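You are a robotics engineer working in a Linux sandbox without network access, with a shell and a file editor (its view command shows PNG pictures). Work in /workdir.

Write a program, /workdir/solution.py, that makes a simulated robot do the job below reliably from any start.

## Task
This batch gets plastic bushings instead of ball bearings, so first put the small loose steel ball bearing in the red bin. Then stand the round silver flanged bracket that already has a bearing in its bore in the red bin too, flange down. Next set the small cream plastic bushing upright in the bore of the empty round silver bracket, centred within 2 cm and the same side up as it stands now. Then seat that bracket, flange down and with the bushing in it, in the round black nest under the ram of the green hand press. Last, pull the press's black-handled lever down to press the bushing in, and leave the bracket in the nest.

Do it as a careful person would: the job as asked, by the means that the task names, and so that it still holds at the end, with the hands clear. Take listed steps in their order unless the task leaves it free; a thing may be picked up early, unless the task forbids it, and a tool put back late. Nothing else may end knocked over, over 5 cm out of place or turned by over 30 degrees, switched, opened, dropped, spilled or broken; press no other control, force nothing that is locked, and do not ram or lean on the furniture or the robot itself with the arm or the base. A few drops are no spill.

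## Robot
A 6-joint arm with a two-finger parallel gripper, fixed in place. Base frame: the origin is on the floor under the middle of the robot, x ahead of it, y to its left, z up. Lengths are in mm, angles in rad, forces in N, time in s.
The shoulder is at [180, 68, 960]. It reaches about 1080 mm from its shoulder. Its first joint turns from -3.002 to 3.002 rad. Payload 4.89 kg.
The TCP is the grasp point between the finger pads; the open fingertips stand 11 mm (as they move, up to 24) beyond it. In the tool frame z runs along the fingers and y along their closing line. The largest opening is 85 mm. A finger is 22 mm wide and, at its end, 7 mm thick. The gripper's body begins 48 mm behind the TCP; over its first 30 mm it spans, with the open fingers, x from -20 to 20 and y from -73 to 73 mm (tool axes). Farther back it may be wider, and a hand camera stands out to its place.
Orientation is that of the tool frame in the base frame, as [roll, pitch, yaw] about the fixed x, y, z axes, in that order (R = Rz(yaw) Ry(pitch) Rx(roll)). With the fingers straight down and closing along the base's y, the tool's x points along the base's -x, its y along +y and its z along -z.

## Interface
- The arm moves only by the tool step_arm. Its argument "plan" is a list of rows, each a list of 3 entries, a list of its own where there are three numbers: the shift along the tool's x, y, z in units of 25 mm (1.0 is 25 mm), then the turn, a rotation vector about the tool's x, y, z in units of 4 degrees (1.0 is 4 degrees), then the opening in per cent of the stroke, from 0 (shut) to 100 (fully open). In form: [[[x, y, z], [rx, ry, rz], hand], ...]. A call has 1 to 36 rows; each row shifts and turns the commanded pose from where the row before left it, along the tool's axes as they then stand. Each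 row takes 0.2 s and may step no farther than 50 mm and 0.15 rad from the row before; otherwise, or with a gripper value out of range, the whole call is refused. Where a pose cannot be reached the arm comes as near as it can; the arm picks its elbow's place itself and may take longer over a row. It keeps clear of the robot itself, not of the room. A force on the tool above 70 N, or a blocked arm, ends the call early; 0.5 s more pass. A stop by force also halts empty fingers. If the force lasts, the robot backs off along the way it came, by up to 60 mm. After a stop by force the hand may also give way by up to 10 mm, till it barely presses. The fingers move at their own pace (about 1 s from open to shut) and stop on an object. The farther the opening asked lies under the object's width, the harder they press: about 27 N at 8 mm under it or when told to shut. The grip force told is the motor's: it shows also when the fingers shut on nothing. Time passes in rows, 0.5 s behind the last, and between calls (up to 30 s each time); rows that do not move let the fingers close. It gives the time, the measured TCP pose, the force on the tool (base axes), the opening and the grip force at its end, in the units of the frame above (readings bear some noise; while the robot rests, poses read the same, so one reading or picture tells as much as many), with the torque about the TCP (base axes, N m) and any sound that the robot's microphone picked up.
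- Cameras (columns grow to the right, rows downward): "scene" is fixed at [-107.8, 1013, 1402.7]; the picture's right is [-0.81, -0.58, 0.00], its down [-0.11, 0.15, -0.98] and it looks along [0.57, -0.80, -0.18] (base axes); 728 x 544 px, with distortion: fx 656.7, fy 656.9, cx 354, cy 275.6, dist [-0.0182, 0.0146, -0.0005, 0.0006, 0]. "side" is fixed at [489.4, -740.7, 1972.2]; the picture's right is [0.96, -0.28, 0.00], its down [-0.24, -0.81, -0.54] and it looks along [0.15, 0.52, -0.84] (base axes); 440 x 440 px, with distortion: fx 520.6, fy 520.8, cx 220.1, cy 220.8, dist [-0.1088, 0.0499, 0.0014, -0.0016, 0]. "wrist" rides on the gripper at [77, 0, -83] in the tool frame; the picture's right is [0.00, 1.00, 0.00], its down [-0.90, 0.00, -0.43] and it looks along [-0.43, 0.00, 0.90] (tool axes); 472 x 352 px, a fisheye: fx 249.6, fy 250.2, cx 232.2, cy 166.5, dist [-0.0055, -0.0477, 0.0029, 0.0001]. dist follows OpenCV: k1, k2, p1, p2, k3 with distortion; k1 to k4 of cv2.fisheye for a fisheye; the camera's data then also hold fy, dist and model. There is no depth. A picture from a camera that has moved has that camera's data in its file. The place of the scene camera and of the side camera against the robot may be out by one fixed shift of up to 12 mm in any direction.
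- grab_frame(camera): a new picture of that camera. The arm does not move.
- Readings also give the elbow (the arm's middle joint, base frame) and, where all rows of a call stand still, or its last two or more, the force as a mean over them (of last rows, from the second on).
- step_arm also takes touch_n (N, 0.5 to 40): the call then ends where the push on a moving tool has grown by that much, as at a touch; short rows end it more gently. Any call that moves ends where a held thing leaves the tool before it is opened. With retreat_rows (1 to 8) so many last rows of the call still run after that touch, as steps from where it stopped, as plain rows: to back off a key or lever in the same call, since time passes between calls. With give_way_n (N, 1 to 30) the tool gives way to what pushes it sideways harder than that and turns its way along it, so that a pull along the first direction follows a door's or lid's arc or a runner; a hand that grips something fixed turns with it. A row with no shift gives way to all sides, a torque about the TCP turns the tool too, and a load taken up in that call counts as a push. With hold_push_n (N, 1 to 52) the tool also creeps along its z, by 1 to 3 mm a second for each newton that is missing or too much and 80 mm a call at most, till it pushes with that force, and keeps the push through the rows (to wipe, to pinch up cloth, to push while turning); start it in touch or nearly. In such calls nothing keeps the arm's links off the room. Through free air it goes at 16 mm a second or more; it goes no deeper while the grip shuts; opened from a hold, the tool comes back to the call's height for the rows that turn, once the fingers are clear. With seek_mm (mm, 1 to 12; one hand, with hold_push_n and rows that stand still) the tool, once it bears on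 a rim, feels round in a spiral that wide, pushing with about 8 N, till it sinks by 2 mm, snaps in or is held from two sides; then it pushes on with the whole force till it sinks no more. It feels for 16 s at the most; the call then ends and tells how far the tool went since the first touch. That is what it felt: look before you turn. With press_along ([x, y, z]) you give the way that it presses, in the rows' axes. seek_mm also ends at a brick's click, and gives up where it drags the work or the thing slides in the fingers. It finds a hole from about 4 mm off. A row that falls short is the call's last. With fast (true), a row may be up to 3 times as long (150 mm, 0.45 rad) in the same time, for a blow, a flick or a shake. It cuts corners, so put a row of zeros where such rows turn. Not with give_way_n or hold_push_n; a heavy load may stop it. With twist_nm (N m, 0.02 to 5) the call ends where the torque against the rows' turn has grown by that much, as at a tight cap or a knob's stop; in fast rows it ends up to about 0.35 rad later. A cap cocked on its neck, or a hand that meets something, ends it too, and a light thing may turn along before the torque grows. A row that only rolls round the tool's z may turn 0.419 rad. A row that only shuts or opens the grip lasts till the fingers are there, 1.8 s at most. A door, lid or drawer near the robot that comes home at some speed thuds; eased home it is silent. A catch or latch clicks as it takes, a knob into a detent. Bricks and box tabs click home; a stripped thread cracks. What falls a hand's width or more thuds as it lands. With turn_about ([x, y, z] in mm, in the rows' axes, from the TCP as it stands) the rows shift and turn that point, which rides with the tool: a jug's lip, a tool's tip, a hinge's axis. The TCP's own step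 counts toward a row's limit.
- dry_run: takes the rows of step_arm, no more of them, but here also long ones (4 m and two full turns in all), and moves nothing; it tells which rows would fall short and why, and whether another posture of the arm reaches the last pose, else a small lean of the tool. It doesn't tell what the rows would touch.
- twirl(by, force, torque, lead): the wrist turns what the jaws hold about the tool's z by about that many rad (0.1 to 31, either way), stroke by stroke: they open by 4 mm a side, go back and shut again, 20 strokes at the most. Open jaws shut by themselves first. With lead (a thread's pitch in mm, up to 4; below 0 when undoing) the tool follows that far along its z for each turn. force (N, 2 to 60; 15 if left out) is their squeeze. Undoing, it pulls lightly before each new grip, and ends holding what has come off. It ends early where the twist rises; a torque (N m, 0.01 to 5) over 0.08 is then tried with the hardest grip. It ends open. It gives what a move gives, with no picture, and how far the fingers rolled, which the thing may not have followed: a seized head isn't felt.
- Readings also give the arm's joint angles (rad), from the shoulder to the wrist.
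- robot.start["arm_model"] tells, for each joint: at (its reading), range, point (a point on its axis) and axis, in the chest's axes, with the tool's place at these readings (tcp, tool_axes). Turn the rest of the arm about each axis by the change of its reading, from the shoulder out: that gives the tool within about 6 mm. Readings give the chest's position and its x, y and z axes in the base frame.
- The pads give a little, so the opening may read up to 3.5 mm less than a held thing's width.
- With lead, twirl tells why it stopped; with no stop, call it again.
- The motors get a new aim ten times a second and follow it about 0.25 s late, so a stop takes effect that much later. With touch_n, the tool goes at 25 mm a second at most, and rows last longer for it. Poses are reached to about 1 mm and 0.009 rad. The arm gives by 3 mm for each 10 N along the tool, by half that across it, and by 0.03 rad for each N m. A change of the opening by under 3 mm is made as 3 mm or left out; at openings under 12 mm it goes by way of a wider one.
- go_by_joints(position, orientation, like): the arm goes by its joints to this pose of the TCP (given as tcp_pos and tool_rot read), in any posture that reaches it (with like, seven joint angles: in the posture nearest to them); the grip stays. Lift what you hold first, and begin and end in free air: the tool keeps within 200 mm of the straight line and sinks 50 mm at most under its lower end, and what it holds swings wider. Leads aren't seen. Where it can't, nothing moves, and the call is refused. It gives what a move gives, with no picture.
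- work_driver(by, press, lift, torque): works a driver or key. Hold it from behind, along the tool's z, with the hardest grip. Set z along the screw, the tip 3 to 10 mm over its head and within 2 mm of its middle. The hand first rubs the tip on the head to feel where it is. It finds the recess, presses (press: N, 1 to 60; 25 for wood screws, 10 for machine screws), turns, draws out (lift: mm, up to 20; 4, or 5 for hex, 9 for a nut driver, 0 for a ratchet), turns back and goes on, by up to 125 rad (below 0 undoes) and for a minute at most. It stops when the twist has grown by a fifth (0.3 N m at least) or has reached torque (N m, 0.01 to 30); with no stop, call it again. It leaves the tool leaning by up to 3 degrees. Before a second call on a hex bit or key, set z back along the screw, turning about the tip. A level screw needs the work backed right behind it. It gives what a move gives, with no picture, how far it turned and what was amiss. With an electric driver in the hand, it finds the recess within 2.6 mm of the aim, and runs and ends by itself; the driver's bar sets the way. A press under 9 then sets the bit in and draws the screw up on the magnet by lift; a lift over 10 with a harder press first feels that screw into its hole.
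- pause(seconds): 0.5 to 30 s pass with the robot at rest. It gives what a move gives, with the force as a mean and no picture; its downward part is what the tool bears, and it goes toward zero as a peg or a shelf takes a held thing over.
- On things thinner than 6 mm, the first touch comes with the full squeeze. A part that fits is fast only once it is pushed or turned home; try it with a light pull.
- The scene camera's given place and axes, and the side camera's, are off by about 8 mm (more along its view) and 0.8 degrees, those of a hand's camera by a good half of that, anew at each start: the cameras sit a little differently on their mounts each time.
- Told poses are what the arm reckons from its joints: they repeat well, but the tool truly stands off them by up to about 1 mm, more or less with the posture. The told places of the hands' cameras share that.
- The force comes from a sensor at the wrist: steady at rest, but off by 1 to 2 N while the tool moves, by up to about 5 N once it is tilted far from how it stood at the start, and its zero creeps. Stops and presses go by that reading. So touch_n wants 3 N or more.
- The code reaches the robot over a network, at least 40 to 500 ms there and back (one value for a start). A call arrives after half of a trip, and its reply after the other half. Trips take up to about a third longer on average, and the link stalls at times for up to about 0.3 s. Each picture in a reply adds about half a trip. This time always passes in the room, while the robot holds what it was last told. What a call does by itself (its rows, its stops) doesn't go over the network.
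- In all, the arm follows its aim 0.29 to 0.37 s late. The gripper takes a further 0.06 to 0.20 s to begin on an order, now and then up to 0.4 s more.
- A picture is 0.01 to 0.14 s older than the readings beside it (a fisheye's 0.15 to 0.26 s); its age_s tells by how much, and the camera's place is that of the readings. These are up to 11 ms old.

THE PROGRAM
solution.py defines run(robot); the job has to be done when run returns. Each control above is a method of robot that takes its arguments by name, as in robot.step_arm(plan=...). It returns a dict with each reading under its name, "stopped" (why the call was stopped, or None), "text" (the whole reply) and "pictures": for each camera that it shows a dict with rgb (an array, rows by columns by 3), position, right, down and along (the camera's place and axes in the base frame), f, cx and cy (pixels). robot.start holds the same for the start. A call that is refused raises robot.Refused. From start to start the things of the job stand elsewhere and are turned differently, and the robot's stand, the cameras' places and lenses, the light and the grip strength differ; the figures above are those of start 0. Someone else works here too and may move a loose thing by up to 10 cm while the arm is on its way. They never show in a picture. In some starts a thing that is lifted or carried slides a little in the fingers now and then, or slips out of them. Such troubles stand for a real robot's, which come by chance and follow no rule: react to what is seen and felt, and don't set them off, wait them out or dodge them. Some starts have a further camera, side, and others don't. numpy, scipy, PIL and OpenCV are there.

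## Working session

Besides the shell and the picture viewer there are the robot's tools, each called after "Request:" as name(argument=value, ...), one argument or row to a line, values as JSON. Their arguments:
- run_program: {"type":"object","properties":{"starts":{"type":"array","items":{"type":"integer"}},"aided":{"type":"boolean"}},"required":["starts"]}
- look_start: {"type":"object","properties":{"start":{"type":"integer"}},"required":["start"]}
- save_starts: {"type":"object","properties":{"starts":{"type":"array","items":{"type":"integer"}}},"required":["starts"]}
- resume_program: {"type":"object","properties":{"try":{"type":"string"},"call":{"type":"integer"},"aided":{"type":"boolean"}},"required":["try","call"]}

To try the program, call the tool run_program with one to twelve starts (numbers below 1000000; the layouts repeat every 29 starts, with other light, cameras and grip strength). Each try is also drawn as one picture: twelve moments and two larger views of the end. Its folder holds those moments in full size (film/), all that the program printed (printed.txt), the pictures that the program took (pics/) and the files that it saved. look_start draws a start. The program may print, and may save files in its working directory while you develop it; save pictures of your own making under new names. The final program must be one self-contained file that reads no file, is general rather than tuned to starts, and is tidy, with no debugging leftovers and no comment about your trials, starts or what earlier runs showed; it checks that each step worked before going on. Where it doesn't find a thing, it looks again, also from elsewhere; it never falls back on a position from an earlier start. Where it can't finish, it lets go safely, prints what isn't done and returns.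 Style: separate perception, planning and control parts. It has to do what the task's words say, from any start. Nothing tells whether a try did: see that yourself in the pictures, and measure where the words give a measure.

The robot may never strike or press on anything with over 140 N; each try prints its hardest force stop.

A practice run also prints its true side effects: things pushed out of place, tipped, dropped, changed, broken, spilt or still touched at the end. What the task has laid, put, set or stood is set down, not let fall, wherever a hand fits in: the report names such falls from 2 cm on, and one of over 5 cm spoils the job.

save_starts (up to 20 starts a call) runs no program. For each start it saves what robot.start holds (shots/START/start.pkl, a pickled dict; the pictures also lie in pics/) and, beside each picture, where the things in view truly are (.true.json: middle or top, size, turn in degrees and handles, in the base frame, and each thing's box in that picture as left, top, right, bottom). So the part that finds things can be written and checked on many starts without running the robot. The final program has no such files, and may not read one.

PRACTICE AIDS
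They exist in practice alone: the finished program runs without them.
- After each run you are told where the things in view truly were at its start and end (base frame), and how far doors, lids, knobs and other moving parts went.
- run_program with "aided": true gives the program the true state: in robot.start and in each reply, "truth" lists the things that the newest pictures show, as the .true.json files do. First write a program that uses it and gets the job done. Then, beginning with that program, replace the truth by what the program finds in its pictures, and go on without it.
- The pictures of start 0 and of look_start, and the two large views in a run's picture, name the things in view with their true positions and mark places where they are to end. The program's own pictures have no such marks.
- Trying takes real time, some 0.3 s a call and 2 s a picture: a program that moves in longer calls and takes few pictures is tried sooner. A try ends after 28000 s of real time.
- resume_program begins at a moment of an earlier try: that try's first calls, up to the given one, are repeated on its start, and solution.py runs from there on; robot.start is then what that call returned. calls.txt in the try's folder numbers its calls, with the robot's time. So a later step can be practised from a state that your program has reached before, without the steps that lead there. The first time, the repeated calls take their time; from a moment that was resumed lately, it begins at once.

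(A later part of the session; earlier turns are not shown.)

```bash
cd /workdir && ls && cat build.sh && wc -l src/* && cat t_first.py && cat ed.py
```

```text
S.npy
build.sh
cal_1.npy
cal_11.npy
cal_19.npy
cal_29.npy
cal_6.npy
cal_8.npy
cals.pkl
dev.py
ed.py
explib.py
fing.py
fing2.py
lg.py
mont.py
pd.py
pics
pm.py
probe.py
replay.py
runs
sfm.py
shots
slips.py
solution.py
src
src_bak1
src_bak2
src_bak3
src_bak4
src_bak5
start0
stats.py
summ.py
t_bin.py
t_bins.py
t_binseq.py
t_cal.py
t_cls.py
t_drop.py
t_eval.py
t_feat.py
t_feat2.py
t_feat3.py
t_feat4.py
t_feat5.py
t_feat6.py
t_feat7.py
t_first.py
t_lever.py
t_lie.py
t_marg.py
t_near.py
t_nest.py
t_ov.py
t_parts.py
t_plan.py
t_press.py
t_rep.py
t_rings.py
t_set.py
t_show.py
t_tmp.py
t_top.py
tl.py
tp.py
v
v1.py
wm.py
#!/bin/bash
# build.sh stub | dev | final
cd /workdir/src
case $1 in
 stub) F="a_geometry.py b_stub.py c_planning.py d_control.py z_stub.py";;
 dev) F="a_geometry.py b_perception.py c_planning.py d_control.py z_dev.py";;
 *) F="a_geometry.py b_perception.py c_planning.py d_control.py";;
esac
python - $F <<'P'
import sys
open('../solution.py','w').write('\n\n\n'.join(open(f).read().strip('\n') for f in sys.argv[1:])+'\n')
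P
cd ..; python -c "import solution" && wc -l solution.py
   287 src/a_geometry.py
   611 src/b_perception.py
    33 src/b_stub.py
   523 src/c_planning.py
   598 src/d_control.py
    55 src/z_dev.py
    32 src/z_drop.py
     4 src/z_stub.py
    22 src/z_topple.py
  2165 total
import pickle,glob,sys,dev,numpy as np
from solution import *
cases=[]
for i in range(40):
    st=dev.load(i); R,o=dev.frame(i)
    cases.append((f's{i}',i%29,Shot(st['pictures']['wrist'],np.array(st['tcp_pos']),Rotation.from_euler('xyz',st['tool_rot']).as_matrix(),85.),Frame(o[0],o[1],np.arctan2(R[1,0],R[0,0]))))
for run in sorted(glob.glob('runs/0[12]*_start*')):
    n=int(run.split('start')[1]); R,o=dev.frame(n%29)
    for f in sorted(glob.glob(run+'/p0[0-3].pkl')):
        d=pickle.load(open(f,'rb'))
        if 'look_round' in str(d['tag']): cases.append((run[5:8]+'_%d:'%n+f[-5],n%29,Shot(d['pic'],d['position'],d['axes'],d['width']),Frame(o[0],o[1],np.arctan2(R[1,0],R[0,0]))))
def maps(view,middle,reach,step,yaws):
    grid = level_grid(middle * [1, 1, 0] + PRESS_BASE_Z * UP, reach + 300, step)
    green, clear = view.sample(view.greenness, grid)
    paint = green + view.sample(view.yellowness, grid)[0]
    green, paint = (np.clip(image, -0.2, 0.6).astype(float) for image in (green, paint)); out=[]
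    for yaw in yaws:
        u, v, _ = np.moveaxis(level_grid(np.zeros(3), 360, step) @ turn_z(yaw), 2, 0)
        base = (u > -84) & (np.abs(v) < 82) & (np.hypot(u, v) > NEST_RADIUS + 2)
        around_base = (u > -110) & (u < 100) & (np.abs(v) < 125)
        along_edge = (u > -230) & (u < -60) & (np.abs(v) < 300)
        out.append([likeness(paint, clear, 1.0 * base, 1.0 * around_base),likeness(green, clear, 1.0 * (u < -148), 1.0 * along_edge)])
    return grid,np.array(out)
if __name__=='__main__':
  foot=np.array([60.,0,0]); yaws=np.arange(0,360,5)*DEG
  for name,lay,shot,T in cases[int(sys.argv[1])::2]:
    g,m=maps(View(shot,np.zeros(6)),foot,1150,10,yaws); s=m.mean(1); off=(g-foot)[...,:2]
    s=s*(np.linalg.norm(off,axis=2)<=1150)
    d=np.linalg.norm((g-T.origin)[...,:2],axis=2); near=(d<90)[None]&(np.abs(wrap(yaws-T.yaw))<13*DEG)[:,None,None]
    ok=np.einsum('ijk,ak->aij',off,np.c_[np.cos(yaws),np.sin(yaws)])>250
    k=np.unravel_index((s*near).argmax(),s.shape); j=np.unravel_index((s*~near*ok).argmax(),s.shape)
    print(name,lay,'true %.2f (%.2f %.2f) off %d %d | false %.2f | constrained %.2f (%.2f %.2f) off %d %d'%(s[k],*m[k[0],:,k[1],k[2]],d[k[1:]],wrap(yaws[k[0]]-T.yaw)/DEG,(s*~near).max(),s[j],*m[j[0],:,j[1],j[2]],d[j[1:]],wrap(yaws[j[0]]-T.yaw)/DEG),flush=True)
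A,B,C,D,Z='src/a_geometry.py','src/b_perception.py','src/c_planning.py','src/d_control.py','src/z_dev.py'
def sub(f,a,b):
    s=open(f).read(); assert s.count(a)==1,(f,a,s.count(a)); open(f,'w').write(s.replace(a,b))
def between(f,a,b,new):
    """replace from the start of a up to (not including) b"""
    s=open(f).read(); assert s.count(a)==1,(f,a,s.count(a)); i=s.index(a); j=s.index(b,i+1); open(f,'w').write(s[:i]+new+s[j:])
```

```bash
cd /workdir && cat src/a_geometry.py && cat src/b_perception.py | head -420
```

```text
"""Change a hand press station over from ball bearings to plastic bushings.

The loose bearing and the loaded bracket go in the red bin, the bushing goes in the empty
bracket, that bracket goes in the press's nest, and the lever is pulled.

The file has four parts: shapes, perception, planning and control. Lengths are in mm and angles
in rad, in the robot's base frame. The press's own frame has its origin on the floor under the
nest, its first axis pointing into the bench and its second axis to the left.
"""
from contextlib import suppress
from dataclasses import dataclass, field, replace
from itertools import product

import cv2
import numpy as np
from scipy.optimize import least_squares
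from scipy.spatial.transform import Rotation


class Trouble(Exception):
    """A step cannot go on as planned."""
    attempts_used = 1


class NotFound(Trouble):
    """A thing has been looked for everywhere."""
    attempts_used = 4


class OutOfReach(Trouble):
    """The arm has no free way to a place."""


class Blocked(Trouble):
    """The arm was stopped on its way."""


class Undone(Trouble):
    """What the step before has done no longer holds."""


# ======================================================================================
# Shapes
# ======================================================================================

DEG = np.pi / 180
UP = np.array([0.0, 0.0, 1.0])

STROKE = 85.0

BENCH_Z = 750.0
BENCH_DEPTH = (-90.0, 280.0)
BENCH_LENGTH = (-480.0, 915.0)
RAIL_FOOT = (-90.0, 630.0)     # depth and height of the lower edge of the bench's front rail
PRESS_BASE_Z = 785.0
NEST_Z, NEST_RADIUS, NEST_RIM = 800.0, 48.0, 5.0
LEVER_PIVOT = np.array([30.0, -55.0, 1100.0])
LEVER_LEAN, LEVER_TRAVEL = 10 * DEG, 100 * DEG
HANDLE_REACH = 236.0
BIN_OUTER, BIN_BODY, BIN_INNER = np.array([[106.0, 76.0], [100.0, 70.0], [95.0, 65.0]])
BIN_FLOOR_Z, BIN_RIM_Z = 754.0, 825.0
TAPE_RADIUS, TAPE_HOLE, TAPE_TOP_Z = 52.0, 38.0, 846.0
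BOSS_HEIGHT = 16.0

# Fixed things in the press's frame: spans along its three axes, and the corner radius.
PRESS_BLOCKS = [
    ((-80, 160), (-80, 80), (BENCH_Z, PRESS_BASE_Z), 5),      # base
    ((-70, -54), (-70, -54), (PRESS_BASE_Z, 795), 8),         # bolt
    ((-70, -54), (54, 70), (PRESS_BASE_Z, 795), 8),           # bolt
    ((-48, 48), (-48, 48), (PRESS_BASE_Z, NEST_Z), 48),       # nest
    ((78, 134), (-28, 28), (PRESS_BASE_Z, 842), 28),          # collar
    ((87, 125), (-19, 19), (842, 1216), 19),                  # column
    ((-11, 11), (-11, 11), (855, 1196), 11),                  # ram
    ((-32, 152), (-34, 34), (1050, 1152), 5),                 # head
    ((8, 52), (-70, -30), (1078, 1122), 0),                   # lever hub
]
LEVER_BLOCKS = [
    ((22, 58), (-62, -48), (1100, 1210), 0),
    ((40, 76), (-62, -48), (1210, 1300), 0),
    ((50, 98), (-70, -40), (1300, 1406), 0),
]
SHELF_BLOCKS = [
    ((115, 900), (-460, 765), (1248, 1288), 0),               # board
    ((115, 900), (700, 765), (1198, 1250), 0),                # side beam
    ((115, 900), (-460, -395), (1198, 1250), 0),              # side beam
    ((180, 900), (-450, 740), (1288, 1490), 0),               # instruments
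    ((156, 210), (660, 715), (BENCH_Z, 1250), 0),             # leg
    ((156, 210), (-410, -355), (BENCH_Z, 1250), 0),           # leg
    ((345, 900), (-900, 1400), (BENCH_Z, 800), 0),            # goods on the conveyor
]


@dataclass(frozen=True)
class Kind:
    """A kind of loose part, and how the fingers take it."""
    label: str
    discs: tuple         # its shape from the foot up: the radius, bottom and top of each disc
    widths: tuple        # the range of openings that mean it is held
    opening: float       # opening of the fingers around it
    tip_height: float    # height of the fingertips over its foot
    upright: bool = True

    @property
    def radius(self):
        return self.discs[0][0]

    @property
    def height(self):
        return self.discs[-1][2]

    @property
    def fallen(self):
        """The same part while it is not known to be upright; then it is taken by its rim."""
        width = 2 * self.radius
        return replace(self, widths=(width - 5, width + 2), opening=width + 14, upright=False)

    def bulk(self):
        """The radii and heights of posts that take up its room."""
        if not self.upright:
            return [(self.radius + 4, 2 * self.radius)]
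        return [(self.radius, 8.0), (min(self.radius, 16.0), self.height)]


BRACKET = (24.0, 0.0, 4.0), (14.7, 4.0, BOSS_HEIGHT)
BEARING = Kind("ball bearing", ((11.0, 0.0, 8.0),), (18.5, 24.0), 34.0, 2.0)
LOADED = Kind("loaded bracket", (*BRACKET, (11.0, 16.0, 22.0)), (25.5, 33.5), 42.0, 5.3)
BUSHING = Kind("bushing", ((10.0, 0.0, 6.0), (8.2, 6.0, 16.0)), (16.0, 22.0), 32.0, 8.0)
EMPTY = Kind("empty bracket", (*BRACKET, (11.0, 16.0, 16.0)), (25.5, 33.5), 42.0, 6.0)
FITTED = Kind("bracket with the bushing", (*BRACKET, (8.2, 16.0, 20.0)), (25.5, 33.5), 42.0, 5.5)
KINDS = (BEARING, LOADED, BUSHING, EMPTY)


def unit(vectors):
    return vectors / np.maximum(np.linalg.norm(vectors, axis=-1, keepdims=True), 1e-9)


def limited(vector, length):
    return unit(vector) * min(np.linalg.norm(vector), length)


def wrap(angle):
    return (angle + np.pi) % (2 * np.pi) - np.pi


def circle(count):
    """Points around the level unit circle."""
    angles = np.arange(count) * 2 * np.pi / count
    return np.column_stack([np.cos(angles), np.sin(angles), np.zeros(count)])


def turn_z(angle):
    return Rotation.from_rotvec(angle * UP).as_matrix()


@dataclass
class Frame:
    """A place and a turn on the floor plan; heights are those of the base frame."""
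    x: float
    y: float
    yaw: float

    @property
    def origin(self):
        return np.array([self.x, self.y, 0.0])

    def to_base(self, points):
        return np.asarray(points, float) @ turn_z(self.yaw).T + self.origin

    def to_local(self, points):
        return (np.asarray(points, float) - self.origin) @ turn_z(self.yaw)


@dataclass
class Scene:
    """What is known of the work place. Parts are kept as the middle of their foot."""
    press: Frame = None
    bin: Frame = None
    tape: Frame = None
    parts: dict = field(default_factory=dict)


def over_bench(press, points, margins=(0, 0)):
    """Whether points lie over the bench, with its depth widened at the front and the back."""
    u, v, _ = np.moveaxis(press.to_local(points), -1, 0)
    return ((u > BENCH_DEPTH[0] - margins[0]) & (u < BENCH_DEPTH[1] + margins[1])
            & (v > BENCH_LENGTH[0]) & (v < BENCH_LENGTH[1]))


def in_bin(scene, points):
    if not scene.bin:
        return np.zeros(np.shape(points)[:-1], bool)
    return (np.abs(scene.bin.to_local(points)[..., :2]) < BIN_INNER).all(-1)


def resting_height(scene, points):
    """The height of what a part would stand on at these places."""
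    u, v, _ = np.moveaxis(scene.press.to_local(points), -1, 0)
    (front, back), (_, side), *_ = PRESS_BLOCKS[0]
    on_base = (u > front) & (u < back) & (np.abs(v) < side)
    off_nest = np.hypot(u, v)
    return np.select([off_nest < 13, off_nest < NEST_RADIUS, on_base, in_bin(scene, points)],
                     [NEST_Z, NEST_Z + NEST_RIM, PRESS_BASE_Z, BIN_FLOOR_Z], BENCH_Z)


def fingertip_reach(opening):
    """How far the fingertips stand beyond the TCP; the fingers swing on parallel links."""
    return np.sqrt(57.15 ** 2 - (opening / 2 - 5.7) ** 2) - 33.25


def hand_spheres(opening):
    """Spheres [x, y, z, radius] that fill the hand, in the tool's frame."""
    gap, tip = opening / 2, fingertip_reach(opening)
    side = [(x, gap + 3.5, tip - back, 3.5)
            for x in (-8, -2.7, 2.7, 8) for back in (3.2, 8, 14, 20, 27, 34)]
    side += [(0, gap + 6.5, tip - back, 7) for back in (14, 22, 31)]
    knuckle = np.linspace((gap + 7.5, tip - 47), (12.7, -82), 4)
    side += [(x, y, z, 8) for x in (-12, 0, 12) for y, z in knuckle]
    link = np.linspace((gap + 26, tip - 50), (55 + 0.11 * opening, -66 - 0.3 * opening), 6)
    side += [(x, y, z, 7.5) for x in (-7, 7) for y, z in [*link, (gap + 17, tip - 48)]]
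    side += [(0, 16, -63, 16), (0, 28, -82, 16), (-45, 8, -97, 12), (-45, 8, -116, 12),
             (83, 5, -102, 20), (25, 10, -108, 12), (10, 25, -108, 12), (-10, 25, -108, 12)]
    middle = [(55, 0, -120, 12)] + [(0, 0, z, 40) for z in (-125, -150, -175, -200)]
    return np.vstack([side, np.array(side) * [1, -1, 1, 1], middle])


def placed_blocks(frame, blocks):
    """Upright blocks as rows of [middle, half sizes, corner radius, yaw]."""
    rows = []
    for *spans, corner in blocks:
        spans = np.array(spans, float)
        rows.append([*frame.to_base(spans.mean(1)), *np.ptp(spans, axis=1) / 2, corner, frame.yaw])
    return rows


def post(place, radius, bottom, top):
    return [place[0], place[1], (bottom + top) / 2, radius, radius, (top - bottom) / 2, radius, 0]


def obstacles(scene, without=(), lever=True):
    """Everything that stands on or over the bench, but for the parts named."""
    rows = placed_blocks(scene.press, PRESS_BLOCKS + SHELF_BLOCKS + LEVER_BLOCKS * lever)
    if scene.bin:
        (long, wide), (inner_long, inner_wide) = BIN_OUTER, BIN_INNER
        height = (BENCH_Z, BIN_RIM_Z)
        rows += placed_blocks(scene.bin, [
            ((-long, long), (inner_wide, wide), height, 0),
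            ((-long, long), (-wide, -inner_wide), height, 0),
            ((inner_long, long), (-wide, wide), height, 0),
            ((-long, -inner_long), (-wide, wide), height, 0)])
    if scene.tape:
        rows.append(post(scene.tape.origin, TAPE_RADIUS + 3, BENCH_Z, TAPE_TOP_Z))
    for kind, foot in scene.parts.items():
        if kind not in without:
            rows += [post(foot, radius, foot[2], foot[2] + top) for radius, top in kind.bulk()]
    return np.array(rows)


def bin_leeway(scene):
    """The room that the bin could take up, were it pushed aside."""
    long, wide = BIN_OUTER + 100
    return placed_blocks(scene.bin, [((-long, long), (-wide, wide), (BENCH_Z, BIN_RIM_Z), 100)])


def distance_to_blocks(centres, radii, blocks, horizon=60.0):
    """The least gap between each set of spheres and the blocks, counted up to a horizon."""
    gaps = np.full(centres.shape[:2], horizon)
    for x, y, z, half_x, half_y, half_z, corner, yaw in blocks:
        over = np.abs(centres[..., 2] - z) - half_z
        near = over - radii < gaps
        cos, sin = np.cos(yaw), np.sin(yaw)
        dx, dy, over = centres[..., 0][near] - x, centres[..., 1][near] - y, over[near]
        along = np.abs(cos * dx + sin * dy) - half_x + corner
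        across = np.abs(cos * dy - sin * dx) - half_y + corner
        beside = (np.hypot(np.maximum(along, 0), np.maximum(across, 0))
                  + np.minimum(np.maximum(along, across), 0) - corner)
        gap = (np.hypot(np.maximum(beside, 0), np.maximum(over, 0))
               + np.minimum(np.maximum(beside, over), 0))
        gaps[near] = np.minimum(gaps[near], gap - np.broadcast_to(radii, near.shape)[near])
    return gaps.min(1)




def room_around(points, blocks, horizon=60.0):
    """The gap between each point and the nearest block, counted up to a horizon."""
    gaps = distance_to_blocks(points.reshape(-1, 1, 3), np.zeros(1), blocks, horizon)
    return gaps.reshape(points.shape[:-1])
# ======================================================================================
# Perception
# ======================================================================================

HAND_CAMERA = np.array([76.85, 0.0, -82.97])
HAND_CAMERA_AXES = np.array([[0.0, 1.0, 0.0], [-0.9027, 0.0, -0.4304], [-0.4304, 0.0, 0.9027]])
MOUNT_SCATTER = np.array([4.0, 4.0, 6.0, 0.35 * DEG, 0.35 * DEG, 0.35 * DEG])

# Stretches of the outline of one fully open finger as the hand camera sees it, in the tool's frame.
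FINGER_OUTLINE = np.array([
    [[-9.7, 42.1, -24.0], [-9.7, 42.1, 4.0]],
    [[-6.0, 42.2, 9.5], [5.0, 42.1, 9.6]],
    [[7.4, 55.3, -3.9], [7.4, 55.4, -22.1]],
    [[12.2, 72.9, -44.6], [12.2, 71.1, -59.0]],
    [[11.3, 64.8, -35.4], [11.3, 68.2, -34.4]],
    [[16.8, 38.7, -56.7], [16.7, 32.9, -63.5]],
    [[9.8, 9.8, -48.7], [9.8, 16.1, -48.7]],
    [[9.7, 2.4, -50.1], [9.7, 7.9, -48.7]],
    [[12.4, 51.7, -29.0], [12.5, 54.5, -31.5]]])


@dataclass
class Shot:
    """A picture of the hand camera, with the tool's place and the opening when it was taken."""
    picture: dict
    position: np.ndarray
    axes: np.ndarray
    opening: float


class Camera:
    """The hand's fisheye at one place. The mount is its shift and turn from the told place."""

    def __init__(self, picture, position, axes, mount):
        self.focal = np.array([picture["f"], picture["fy"]])
        self.centre = np.array([picture["cx"], picture["cy"]])
        self.distortion = np.array(picture["dist"], float)
        self.position = position + mount[:3] @ axes
        self.axes = Rotation.from_rotvec(mount[3:]).as_matrix().T @ axes

    def bend(self, angles):
        return angles * np.polyval([*self.distortion[::-1], 1.0], angles ** 2)

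    def project(self, points):
        local = (points - self.position) @ self.axes.T
        angles = np.arctan2(np.linalg.norm(local[..., :2], axis=-1), local[..., 2])
        radii = self.bend(np.minimum(angles, 1.3))
        return self.centre + self.focal * unit(local[..., :2]) * radii[..., None]

    def places(self, pixels, height):
        """Where the rays through pixels meet a level; far away for those that do not."""
        offsets = (pixels - self.centre) / self.focal
        table = np.linspace(0, 1.3, 400)
        angles = np.interp(np.linalg.norm(offsets, axis=-1), self.bend(table), table)[..., None]
        rays = np.concatenate([unit(offsets) * np.sin(angles), np.cos(angles)], -1) @ self.axes
        return self.position + rays * (height - self.position[2]) / np.minimum(rays[..., 2:], -1e-3)


class View(Camera):
    """A picture of the hand camera, with the parts of it that show the room."""

    def __init__(self, shot, mount, held_spheres=()):
        picture = shot.picture
        axes = np.array([picture["right"], picture["down"], picture["along"]], float)
        super().__init__(picture, np.array(picture["position"], float), axes, mount)
        logs = np.log(cv2.GaussianBlur(picture["rgb"].astype(np.float32), (0, 0), 0.7) + 12)
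        red, green, blue = np.moveaxis(logs, 2, 0)
        self.light, self.red = logs.mean(2), np.ascontiguousarray(red)
        self.redness = red - np.maximum(2 * green - blue, blue)
        self.greenness = green - (red + blue) / 2
        self.yellowness = np.minimum(red, green) - blue

        rows, columns = np.indices(self.light.shape)
        reach = np.linalg.norm((np.dstack([columns, rows]) - self.centre) / self.focal, axis=2)
        self.clear = (reach < 0.93).astype(np.uint8)
        for *centre, radius in [*hand_spheres(shot.opening), *held_spheres]:
            self.blot(self.clear, shot.position + shot.axes @ centre, radius + 1)

    def blot(self, mask, centre, radius):
< truncated lines 367-423 >
..., found=found):
            return np.concatenate([((edges_of(numbers)[0] - targets) * normals).sum(1)
                                   for edges_of, targets, normals, _ in found])

        strengths = np.concatenate([strength for *_, strength in found])
        numbers = least_squares(
            lambda numbers: np.append(strengths * misses(numbers) / 0.3,
                                      (numbers - guess) / scatter),
            numbers, x_scale=scatter, loss="soft_l1").x
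    return numbers, np.mean(strengths * (np.abs(misses(numbers)) < 1.2))


def find_mount(shots):
    """How the hand camera truly sits, from the outline of the open fingers in its pictures."""
    mean = np.mean([shot.picture["rgb"] for shot in shots], axis=(0, 3)).astype(np.float32)
    told = np.mean([(shot.picture["position"] - shot.position) @ shot.axes for shot in shots], 0)
    image = cv2.GaussianBlur(np.log(mean + 25), (0, 0), 0.8)
    points = np.linspace(FINGER_OUTLINE[:, 0], FINGER_OUTLINE[:, 1], 6, axis=1).reshape(-1, 3)
    onward = 0.3 * np.repeat(unit(FINGER_OUTLINE[:, 1] - FINGER_OUTLINE[:, 0]), 6, axis=0)
    mirror = np.array([1, -1, 1])
    points, onward = np.vstack([points, points * mirror]), np.vstack([onward, -onward * mirror])

    def outline(mount, shifts=0.0):
        camera = Camera(shots[0].picture, told, HAND_CAMERA_AXES, mount)
        pixels = camera.project(points - shifts)
        along = unit(camera.project(points + onward - shifts) - pixels)
        return pixels, pixels + along[..., ::-1] * [1, -1]

    def contrast(shifts):
        pixels, beside = outline(np.zeros(6), (shifts @ HAND_CAMERA_AXES)[:, None])
        dark, bright = (cv2.remap(image, (pixels + side * (beside - pixels)).astype(np.float32),
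                                  None, cv2.INTER_LINEAR, borderMode=cv2.BORDER_REPLICATE)
                        for side in (-0.5, 0.5))
        return np.clip(bright - dark, -0.06, 0.06).sum(1)

    across = np.arange(-14, 14.1, 0.7)
    shifts = np.array(list(product(across, across, np.arange(-21, 21.1, 1.5))))
    contrasts = np.concatenate([contrast(some) for some in np.array_split(shifts, 20)])
    shift = shifts[np.argmax(contrasts)]
    return fit_edges([(image, outline)], np.append(shift, np.zeros(3)), MOUNT_SCATTER,
                     (4, 2.5, 1.5, 1.5))


def likeness(image, clear, pattern, extent):
    """The correlation of an image's clear parts with a pattern, for every place of the pattern."""
    def spread(values, weights):
        return cv2.filter2D(values * clear, -1, weights * extent, borderType=cv2.BORDER_CONSTANT)

    count = spread(1.0, 1.0) + 1e-6
    mean, mean_pattern = spread(image, 1.0) / count, spread(1.0, pattern) / count
    both = spread(image, pattern) / count - mean * mean_pattern
    scatter = spread(image ** 2, 1.0) / count - mean ** 2
    scatter_pattern = spread(1.0, pattern ** 2) / count - mean_pattern ** 2
    seen = np.minimum(count / (0.5 * extent.sum()), 1)
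    return seen * both / np.sqrt((np.abs(scatter) + 0.001) * (np.abs(scatter_pattern) + 0.02))


def find_press(view, middle, reach, step, yaws):
    """The press's green base with the dark nest on it, at the bench's edge over the green floor.

    Returns the press's frame and how well the picture bears it out, up to 1.
    """
    grid = level_grid(middle * [1, 1, 0] + PRESS_BASE_Z * UP, reach + 300, step)
    green, clear = view.sample(view.greenness, grid)
    paint = green + view.sample(view.yellowness, grid)[0]
    green, paint = (np.clip(image, -0.2, 0.6).astype(float) for image in (green, paint))
    within = np.linalg.norm((grid - middle)[..., :2], axis=2) <= reach
    best, best_score = None, -np.inf
    for yaw in yaws:
        u, v, _ = np.moveaxis(level_grid(np.zeros(3), 360, step) @ turn_z(yaw), 2, 0)
        base = (u > -84) & (np.abs(v) < 82) & (np.hypot(u, v) > NEST_RADIUS + 2)
        around_base = (u > -110) & (u < 100) & (np.abs(v) < 125)
        along_edge = (u > -230) & (u < -60) & (np.abs(v) < 300)
        scores = within * (likeness(paint, clear, 1.0 * base, 1.0 * around_base)
                           + likeness(green, clear, 1.0 * (u < -148), 1.0 * along_edge)) / 2
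        if scores.max() > best_score:
            x, y, _ = grid[np.unravel_index(np.argmax(scores), scores.shape)]
            best, best_score = Frame(x, y, yaw), scores.max()
    return best, best_score


def measure_press(views, press):
    """The press's frame, from the outline of the nest and the edge of the bench's front rail."""
    def nest_outline(view):
        outward = circle(48)
        facing = outward @ unit((view.position - press.origin) * [1, 1, 0])
        points = np.where(facing[:, None] > 0.2, (NEST_RADIUS - 1.3) * outward + PRESS_BASE_Z * UP,
                          NEST_RADIUS * outward + NEST_Z * UP)
        return lambda numbers: [view.project(Frame(*numbers[:3]).origin + points + aside * outward)
                                for aside in (0, 0.3)]

    def rail_edge(view):
        """The front rail's foot against the green floor, as if it lay at the bench's height."""
        depth = RAIL_FOOT[0]
        eye = press.to_local(view.position)
        depth += (eye[0] - depth) * (BENCH_Z - RAIL_FOOT[1]) / (eye[2] - RAIL_FOOT[1])
        points = np.array([(depth, v, BENCH_Z) for v in np.linspace(-300, 650, 61)])
        return lambda numbers: [
            view.project(Frame(*numbers[:3]).to_base(points + [numbers[3] - aside, 0, 0]))
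            for aside in (0, 0.3)]

    sights = [(views[0].greenness, rail_edge(views[0]))]
    sights += [(view.greenness, nest_outline(view)) for view in views]
    numbers, met = fit_edges(sights, np.array([press.x, press.y, press.yaw, 0.0]),
                             np.array([10, 10, 3 * DEG, 6]), (12, 7, 4, 2.5, 1.5))
    return Frame(*numbers[:3]), met


class BinOutline:
    """The outline of the red patch over the bench in one picture, as rays that graze the bin."""

    HEIGHTS = [*np.linspace(BENCH_Z, BIN_RIM_Z - 6, 5), BIN_RIM_Z - 5, BIN_RIM_Z]
    HALF_SIZES = np.array([BIN_BODY] * 5 + [BIN_OUTER] * 2)[:, None]

    def __init__(self, view, scene, tolerance):
        self.hits, self.tolerance = None, tolerance
        places = view.places(np.dstack(np.indices(view.light.shape)[::-1]), BENCH_Z + 40)
        steep = unit(view.position - places)[..., 2] > 0.4
        clear = view.clear.copy()
        for kind, foot in scene.parts.items():      # shiny parts beside the bin mirror its red
            if not in_bin(scene, foot):
                view.blot(clear, foot + kind.height / 2 * UP, kind.radius + 4)
        region = over_bench(scene.press, places, (0, 130)) & steep & (clear > 0)
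        red = region & (view.redness > 0.45)
        if red.sum() < 600 or view.position[2] < BIN_RIM_Z + 40:
            return
        mask = region & (view.redness > 0.45 * np.median(view.redness[red]))
        mask = cv2.morphologyEx(mask.astype(np.uint8), cv2.MORPH_OPEN, np.ones((3, 3)))
        lines = cv2.findContours(mask, cv2.RETR_EXTERNAL, cv2.CHAIN_APPROX_NONE)[0]
        largest = max(map(cv2.contourArea, lines), default=0)
        pixels = [line[:, 0] for line in lines if cv2.contourArea(line) > max(largest / 8, 300)]
        pixels = np.vstack([np.zeros((0, 2), int), *pixels])
        inner = cv2.erode(region.astype(np.uint8), np.ones((7, 7)), borderValue=0)
        pixels = pixels[inner[pixels[:, 1], pixels[:, 0]] > 0]
        if len(pixels) >= 80:
            pixels = pixels[::1 + len(pixels) // 200]
            self.hits = np.array([view.places(pixels, height) for height in self.HEIGHTS])
            self.middle = np.median(places[red], axis=0)

    def misses(self, frame):
        """How far each ray passes outside the bin, were it to stand there."""
        beyond = np.abs(frame.to_local(self.hits)[..., :2]) - self.HALF_SIZES
        return (np.linalg.norm(np.maximum(beyond, 0), axis=2) + np.minimum(beyond.max(2), 0)).min(0)

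    def contradicts(self, frame):
        return self.hits is not None and np.mean(self.misses(frame) > 7) > self.tolerance

    def confirms(self, frame):
        return (self.hits is not None and not self.contradicts(frame)
                and np.mean(np.abs(self.misses(frame)) < 5) > 0.5)

    def fit(self, known=None):
        """The bin's frame, if three of its sides show; it takes all four to better a known one."""
        if self.hits is None:
            return None
        guesses, needed = [(*self.middle[:2], yaw) for yaw in np.arange(0, 180, 30) * DEG], 3
        if known:
            guesses, needed = [(known.x, known.y, known.yaw)], 4
        fits = []
        for numbers in guesses:
            for scale in (12.0, 2.0):
                fit = least_squares(lambda numbers: self.misses(Frame(*numbers)), numbers,
                                    x_scale=[1, 1, 0.01], loss="cauchy", f_scale=scale, max_nfev=15)
                numbers = fit.x
            fits.append(fit)
        frame = Frame(*min(fits, key=lambda fit: fit.cost).x)
        grazing = np.abs(self.misses(frame)) < 3
        local = frame.to_local(self.hits[-1, grazing])[:, :2]
        at_ends = np.argmax(np.abs(local) - BIN_OUTER, axis=1) == 0
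        sides = np.bincount(2 * at_ends + (np.where(at_ends, *local.T) > 0), minlength=4)
        good = grazing.mean() > 0.6 and (sides >= 8).sum() >= needed and not self.contradicts(frame)
        return frame if good else None


class RoundMarks:
    """Measures, for every place on a patch of a level surface, how well round marks fit there."""

    def __init__(self, view, middle, reach):
        self.view = view
        self.step = max(0.4 * np.linalg.norm(middle - view.position) / view.focal[0], 0.4)
        self.step = max(self.step, reach / 130)
        self.grid = level_grid(middle, reach + 30, self.step)
        self.toward = np.arctan2(*(view.position - middle)[1::-1])
        self.layers = {}

    def layer(self, height):
        """The picture laid on a level: its light, its edges by direction, and where it is clear."""
        if height not in self.layers:
            self.layers[height] = self.view.edges(self.grid + height * UP, self.step)
        return self.layers[height]

    def ring(self, radius, width, side=0):
        """Weights on a ring, on its near (1) or far (-1) side or all round, and their bearings."""
        offsets = level_grid(np.zeros(3), radius + 3 * width + self.step, self.step)
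        angles = np.arctan2(offsets[..., 1], offsets[..., 0])
        weights = np.exp(-0.5 * ((np.linalg.norm(offsets, axis=2) - radius) / width) ** 2)
        weights *= np.clip(1 + 3 * side * np.cos(angles - self.toward), 0, 2)
        return weights / weights.sum(), angles

    @staticmethod
    def spread(image, weights):
        return cv2.filter2D(image.astype(np.float32), -1, weights.astype(np.float32))

    def edge(self, radius, height, side=0):
        """Near 1 where a circular edge lies around the place, near 0 elsewhere."""
        _, edges, clear = self.layer(height)
        weights, angles = self.ring(radius, max(0.5, 0.7 * self.step), side)
        fit = (self.spread(edges.real, weights * np.cos(2 * angles))
               + self.spread(edges.imag, weights * np.sin(2 * angles)))
        return fit / np.maximum(self.spread(clear, weights), 0.6)

    def tone(self, radius, height, width=1.5):
        """The mean light on a ring around the place."""
        light, _, clear = self.layer(height)
        weights, _ = self.ring(radius, width)
        return (self.spread((light - light.mean()) * clear, weights)
                / np.maximum(self.spread(clear, weights), 0.02) + light.mean())

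    def peak(self, scores, at):
        """The place of a peak, finer than the grid."""
        near = tuple(slice(index - 2, index + 3) for index in at)
        weights = np.maximum(scores[near] - 0.9 * scores[at], 0)
        return np.tensordot(weights, self.grid[near], 2) / weights.sum()


def find_tape(view, press):
    """The stack of cream tape rolls to the right of the press, if it shows."""
    marks = RoundMarks(view, press.to_base([40, -240, BENCH_Z]), 170)
    top = TAPE_TOP_Z - BENCH_Z
    scores = (marks.edge(TAPE_HOLE, top) + marks.edge(TAPE_RADIUS, top, -1)
              + marks.edge(TAPE_RADIUS, 0, 1)) / 3
    scores *= press.to_local(marks.grid)[..., 1] < -120
    x, y, _ = marks.grid[np.unravel_index(np.argmax(scores), scores.shape)]
    return Frame(x, y, 0.0) if scores.max() > 0.3 else None


@dataclass
class Sighting:
    """A part in a picture, and how much it looks like each kind of its size."""
    foot: np.ndarray
    score: float
    evidence: dict

    def kind(self, expected=()):
        return max(self.evidence, key=lambda kind: self.evidence[kind] + 1.3 * (kind in expected))


def find_parts(view, middle, reach, least=0.25):
    """The parts that stand upright near a place and at its height, the surest first."""
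    marks = RoundMarks(view, middle, reach)
    edge, tone = marks.edge, marks.tone
    flange = (2 * edge(24, 4) + edge(23.7, 0, 1)) / 3
    bore = (2 * edge(11, BOSS_HEIGHT) + edge(14.3, BOSS_HEIGHT)) / 3
    inner_race = (edge(3.6, LOADED.height) + edge(6.2, LOADED.height)) / 2
    outer_race = (edge(8.6, LOADED.height) + edge(10.7, LOADED.height, -1)) / 2
    bracket = 0.6 * flange + 0.4 * np.maximum(bore, (inner_race + outer_race) / 2)
    bracket *= flange > least
    core = tone(0, LOADED.height, 1.2)
    dark_core = np.minimum(tone(19, 4) - core, 1.3)
    bright_race = np.minimum(tone(4.8, LOADED.height, 0.6) - tone(7.4, LOADED.height, 0.6), 0.4)
    loaded = 2.7 * dark_core + 2 * bright_race - 3 * edge(11, BOSS_HEIGHT) - 0.15
    fitted = 4 * (core - tone(9.7, LOADED.height, 0.6) - 0.29)

    dark_seal = (tone(4.7, 8, 0.6) + tone(9.7, 8, 0.6)) / 2 - tone(7.4, 8, 0.6)
    paleness = tone(8, 3, 0.8) - tone(13, 3, 0.8)
    bearing = (sum(edge(radius, 8) for radius in (3.3, 6.2, 8.6, 10.8)) + edge(10.5, 0, 1)) / 5
    bearing *= np.clip(0.45 + 3 * dark_seal + 1.5 * np.maximum(-paleness, 0), 0, 1)
    bushing = (edge(10, 0, 1) + edge(10.6, 4, 1) + edge(10.5, 2) + edge(7, 16, -1)) / 4
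    bushing *= np.clip(4 * paleness - 0.45 - 5 * np.maximum(dark_seal, 0), 0, 1)

    def evidence_at(at):
        if bracket[at] < scores[at]:
            return {BEARING: 4 * bearing[at], BUSHING: 4 * bushing[at]}
        return {EMPTY: 0.0, LOADED: loaded[at], FITTED: fitted[at]}

    # What lies in a bracket's bore looks like a loose part, so plain brackets go first.
    plain = bracket > 0.38
    scores = np.where(plain, bracket, np.max([bracket, bearing, bushing], axis=0))
    ranks = scores + plain
    peaks = (scores > least) & (ranks == cv2.dilate(ranks, np.ones((5, 5))))
    peaks &= np.linalg.norm(marks.grid - middle, axis=2) <= reach
    found = []
    for at in sorted(zip(*np.nonzero(peaks)), key=lambda at: -ranks[at]):
        foot = marks.peak(bracket if plain[at] else scores, at)
        new = Sighting(foot, float(scores[at]), evidence_at(at))
```

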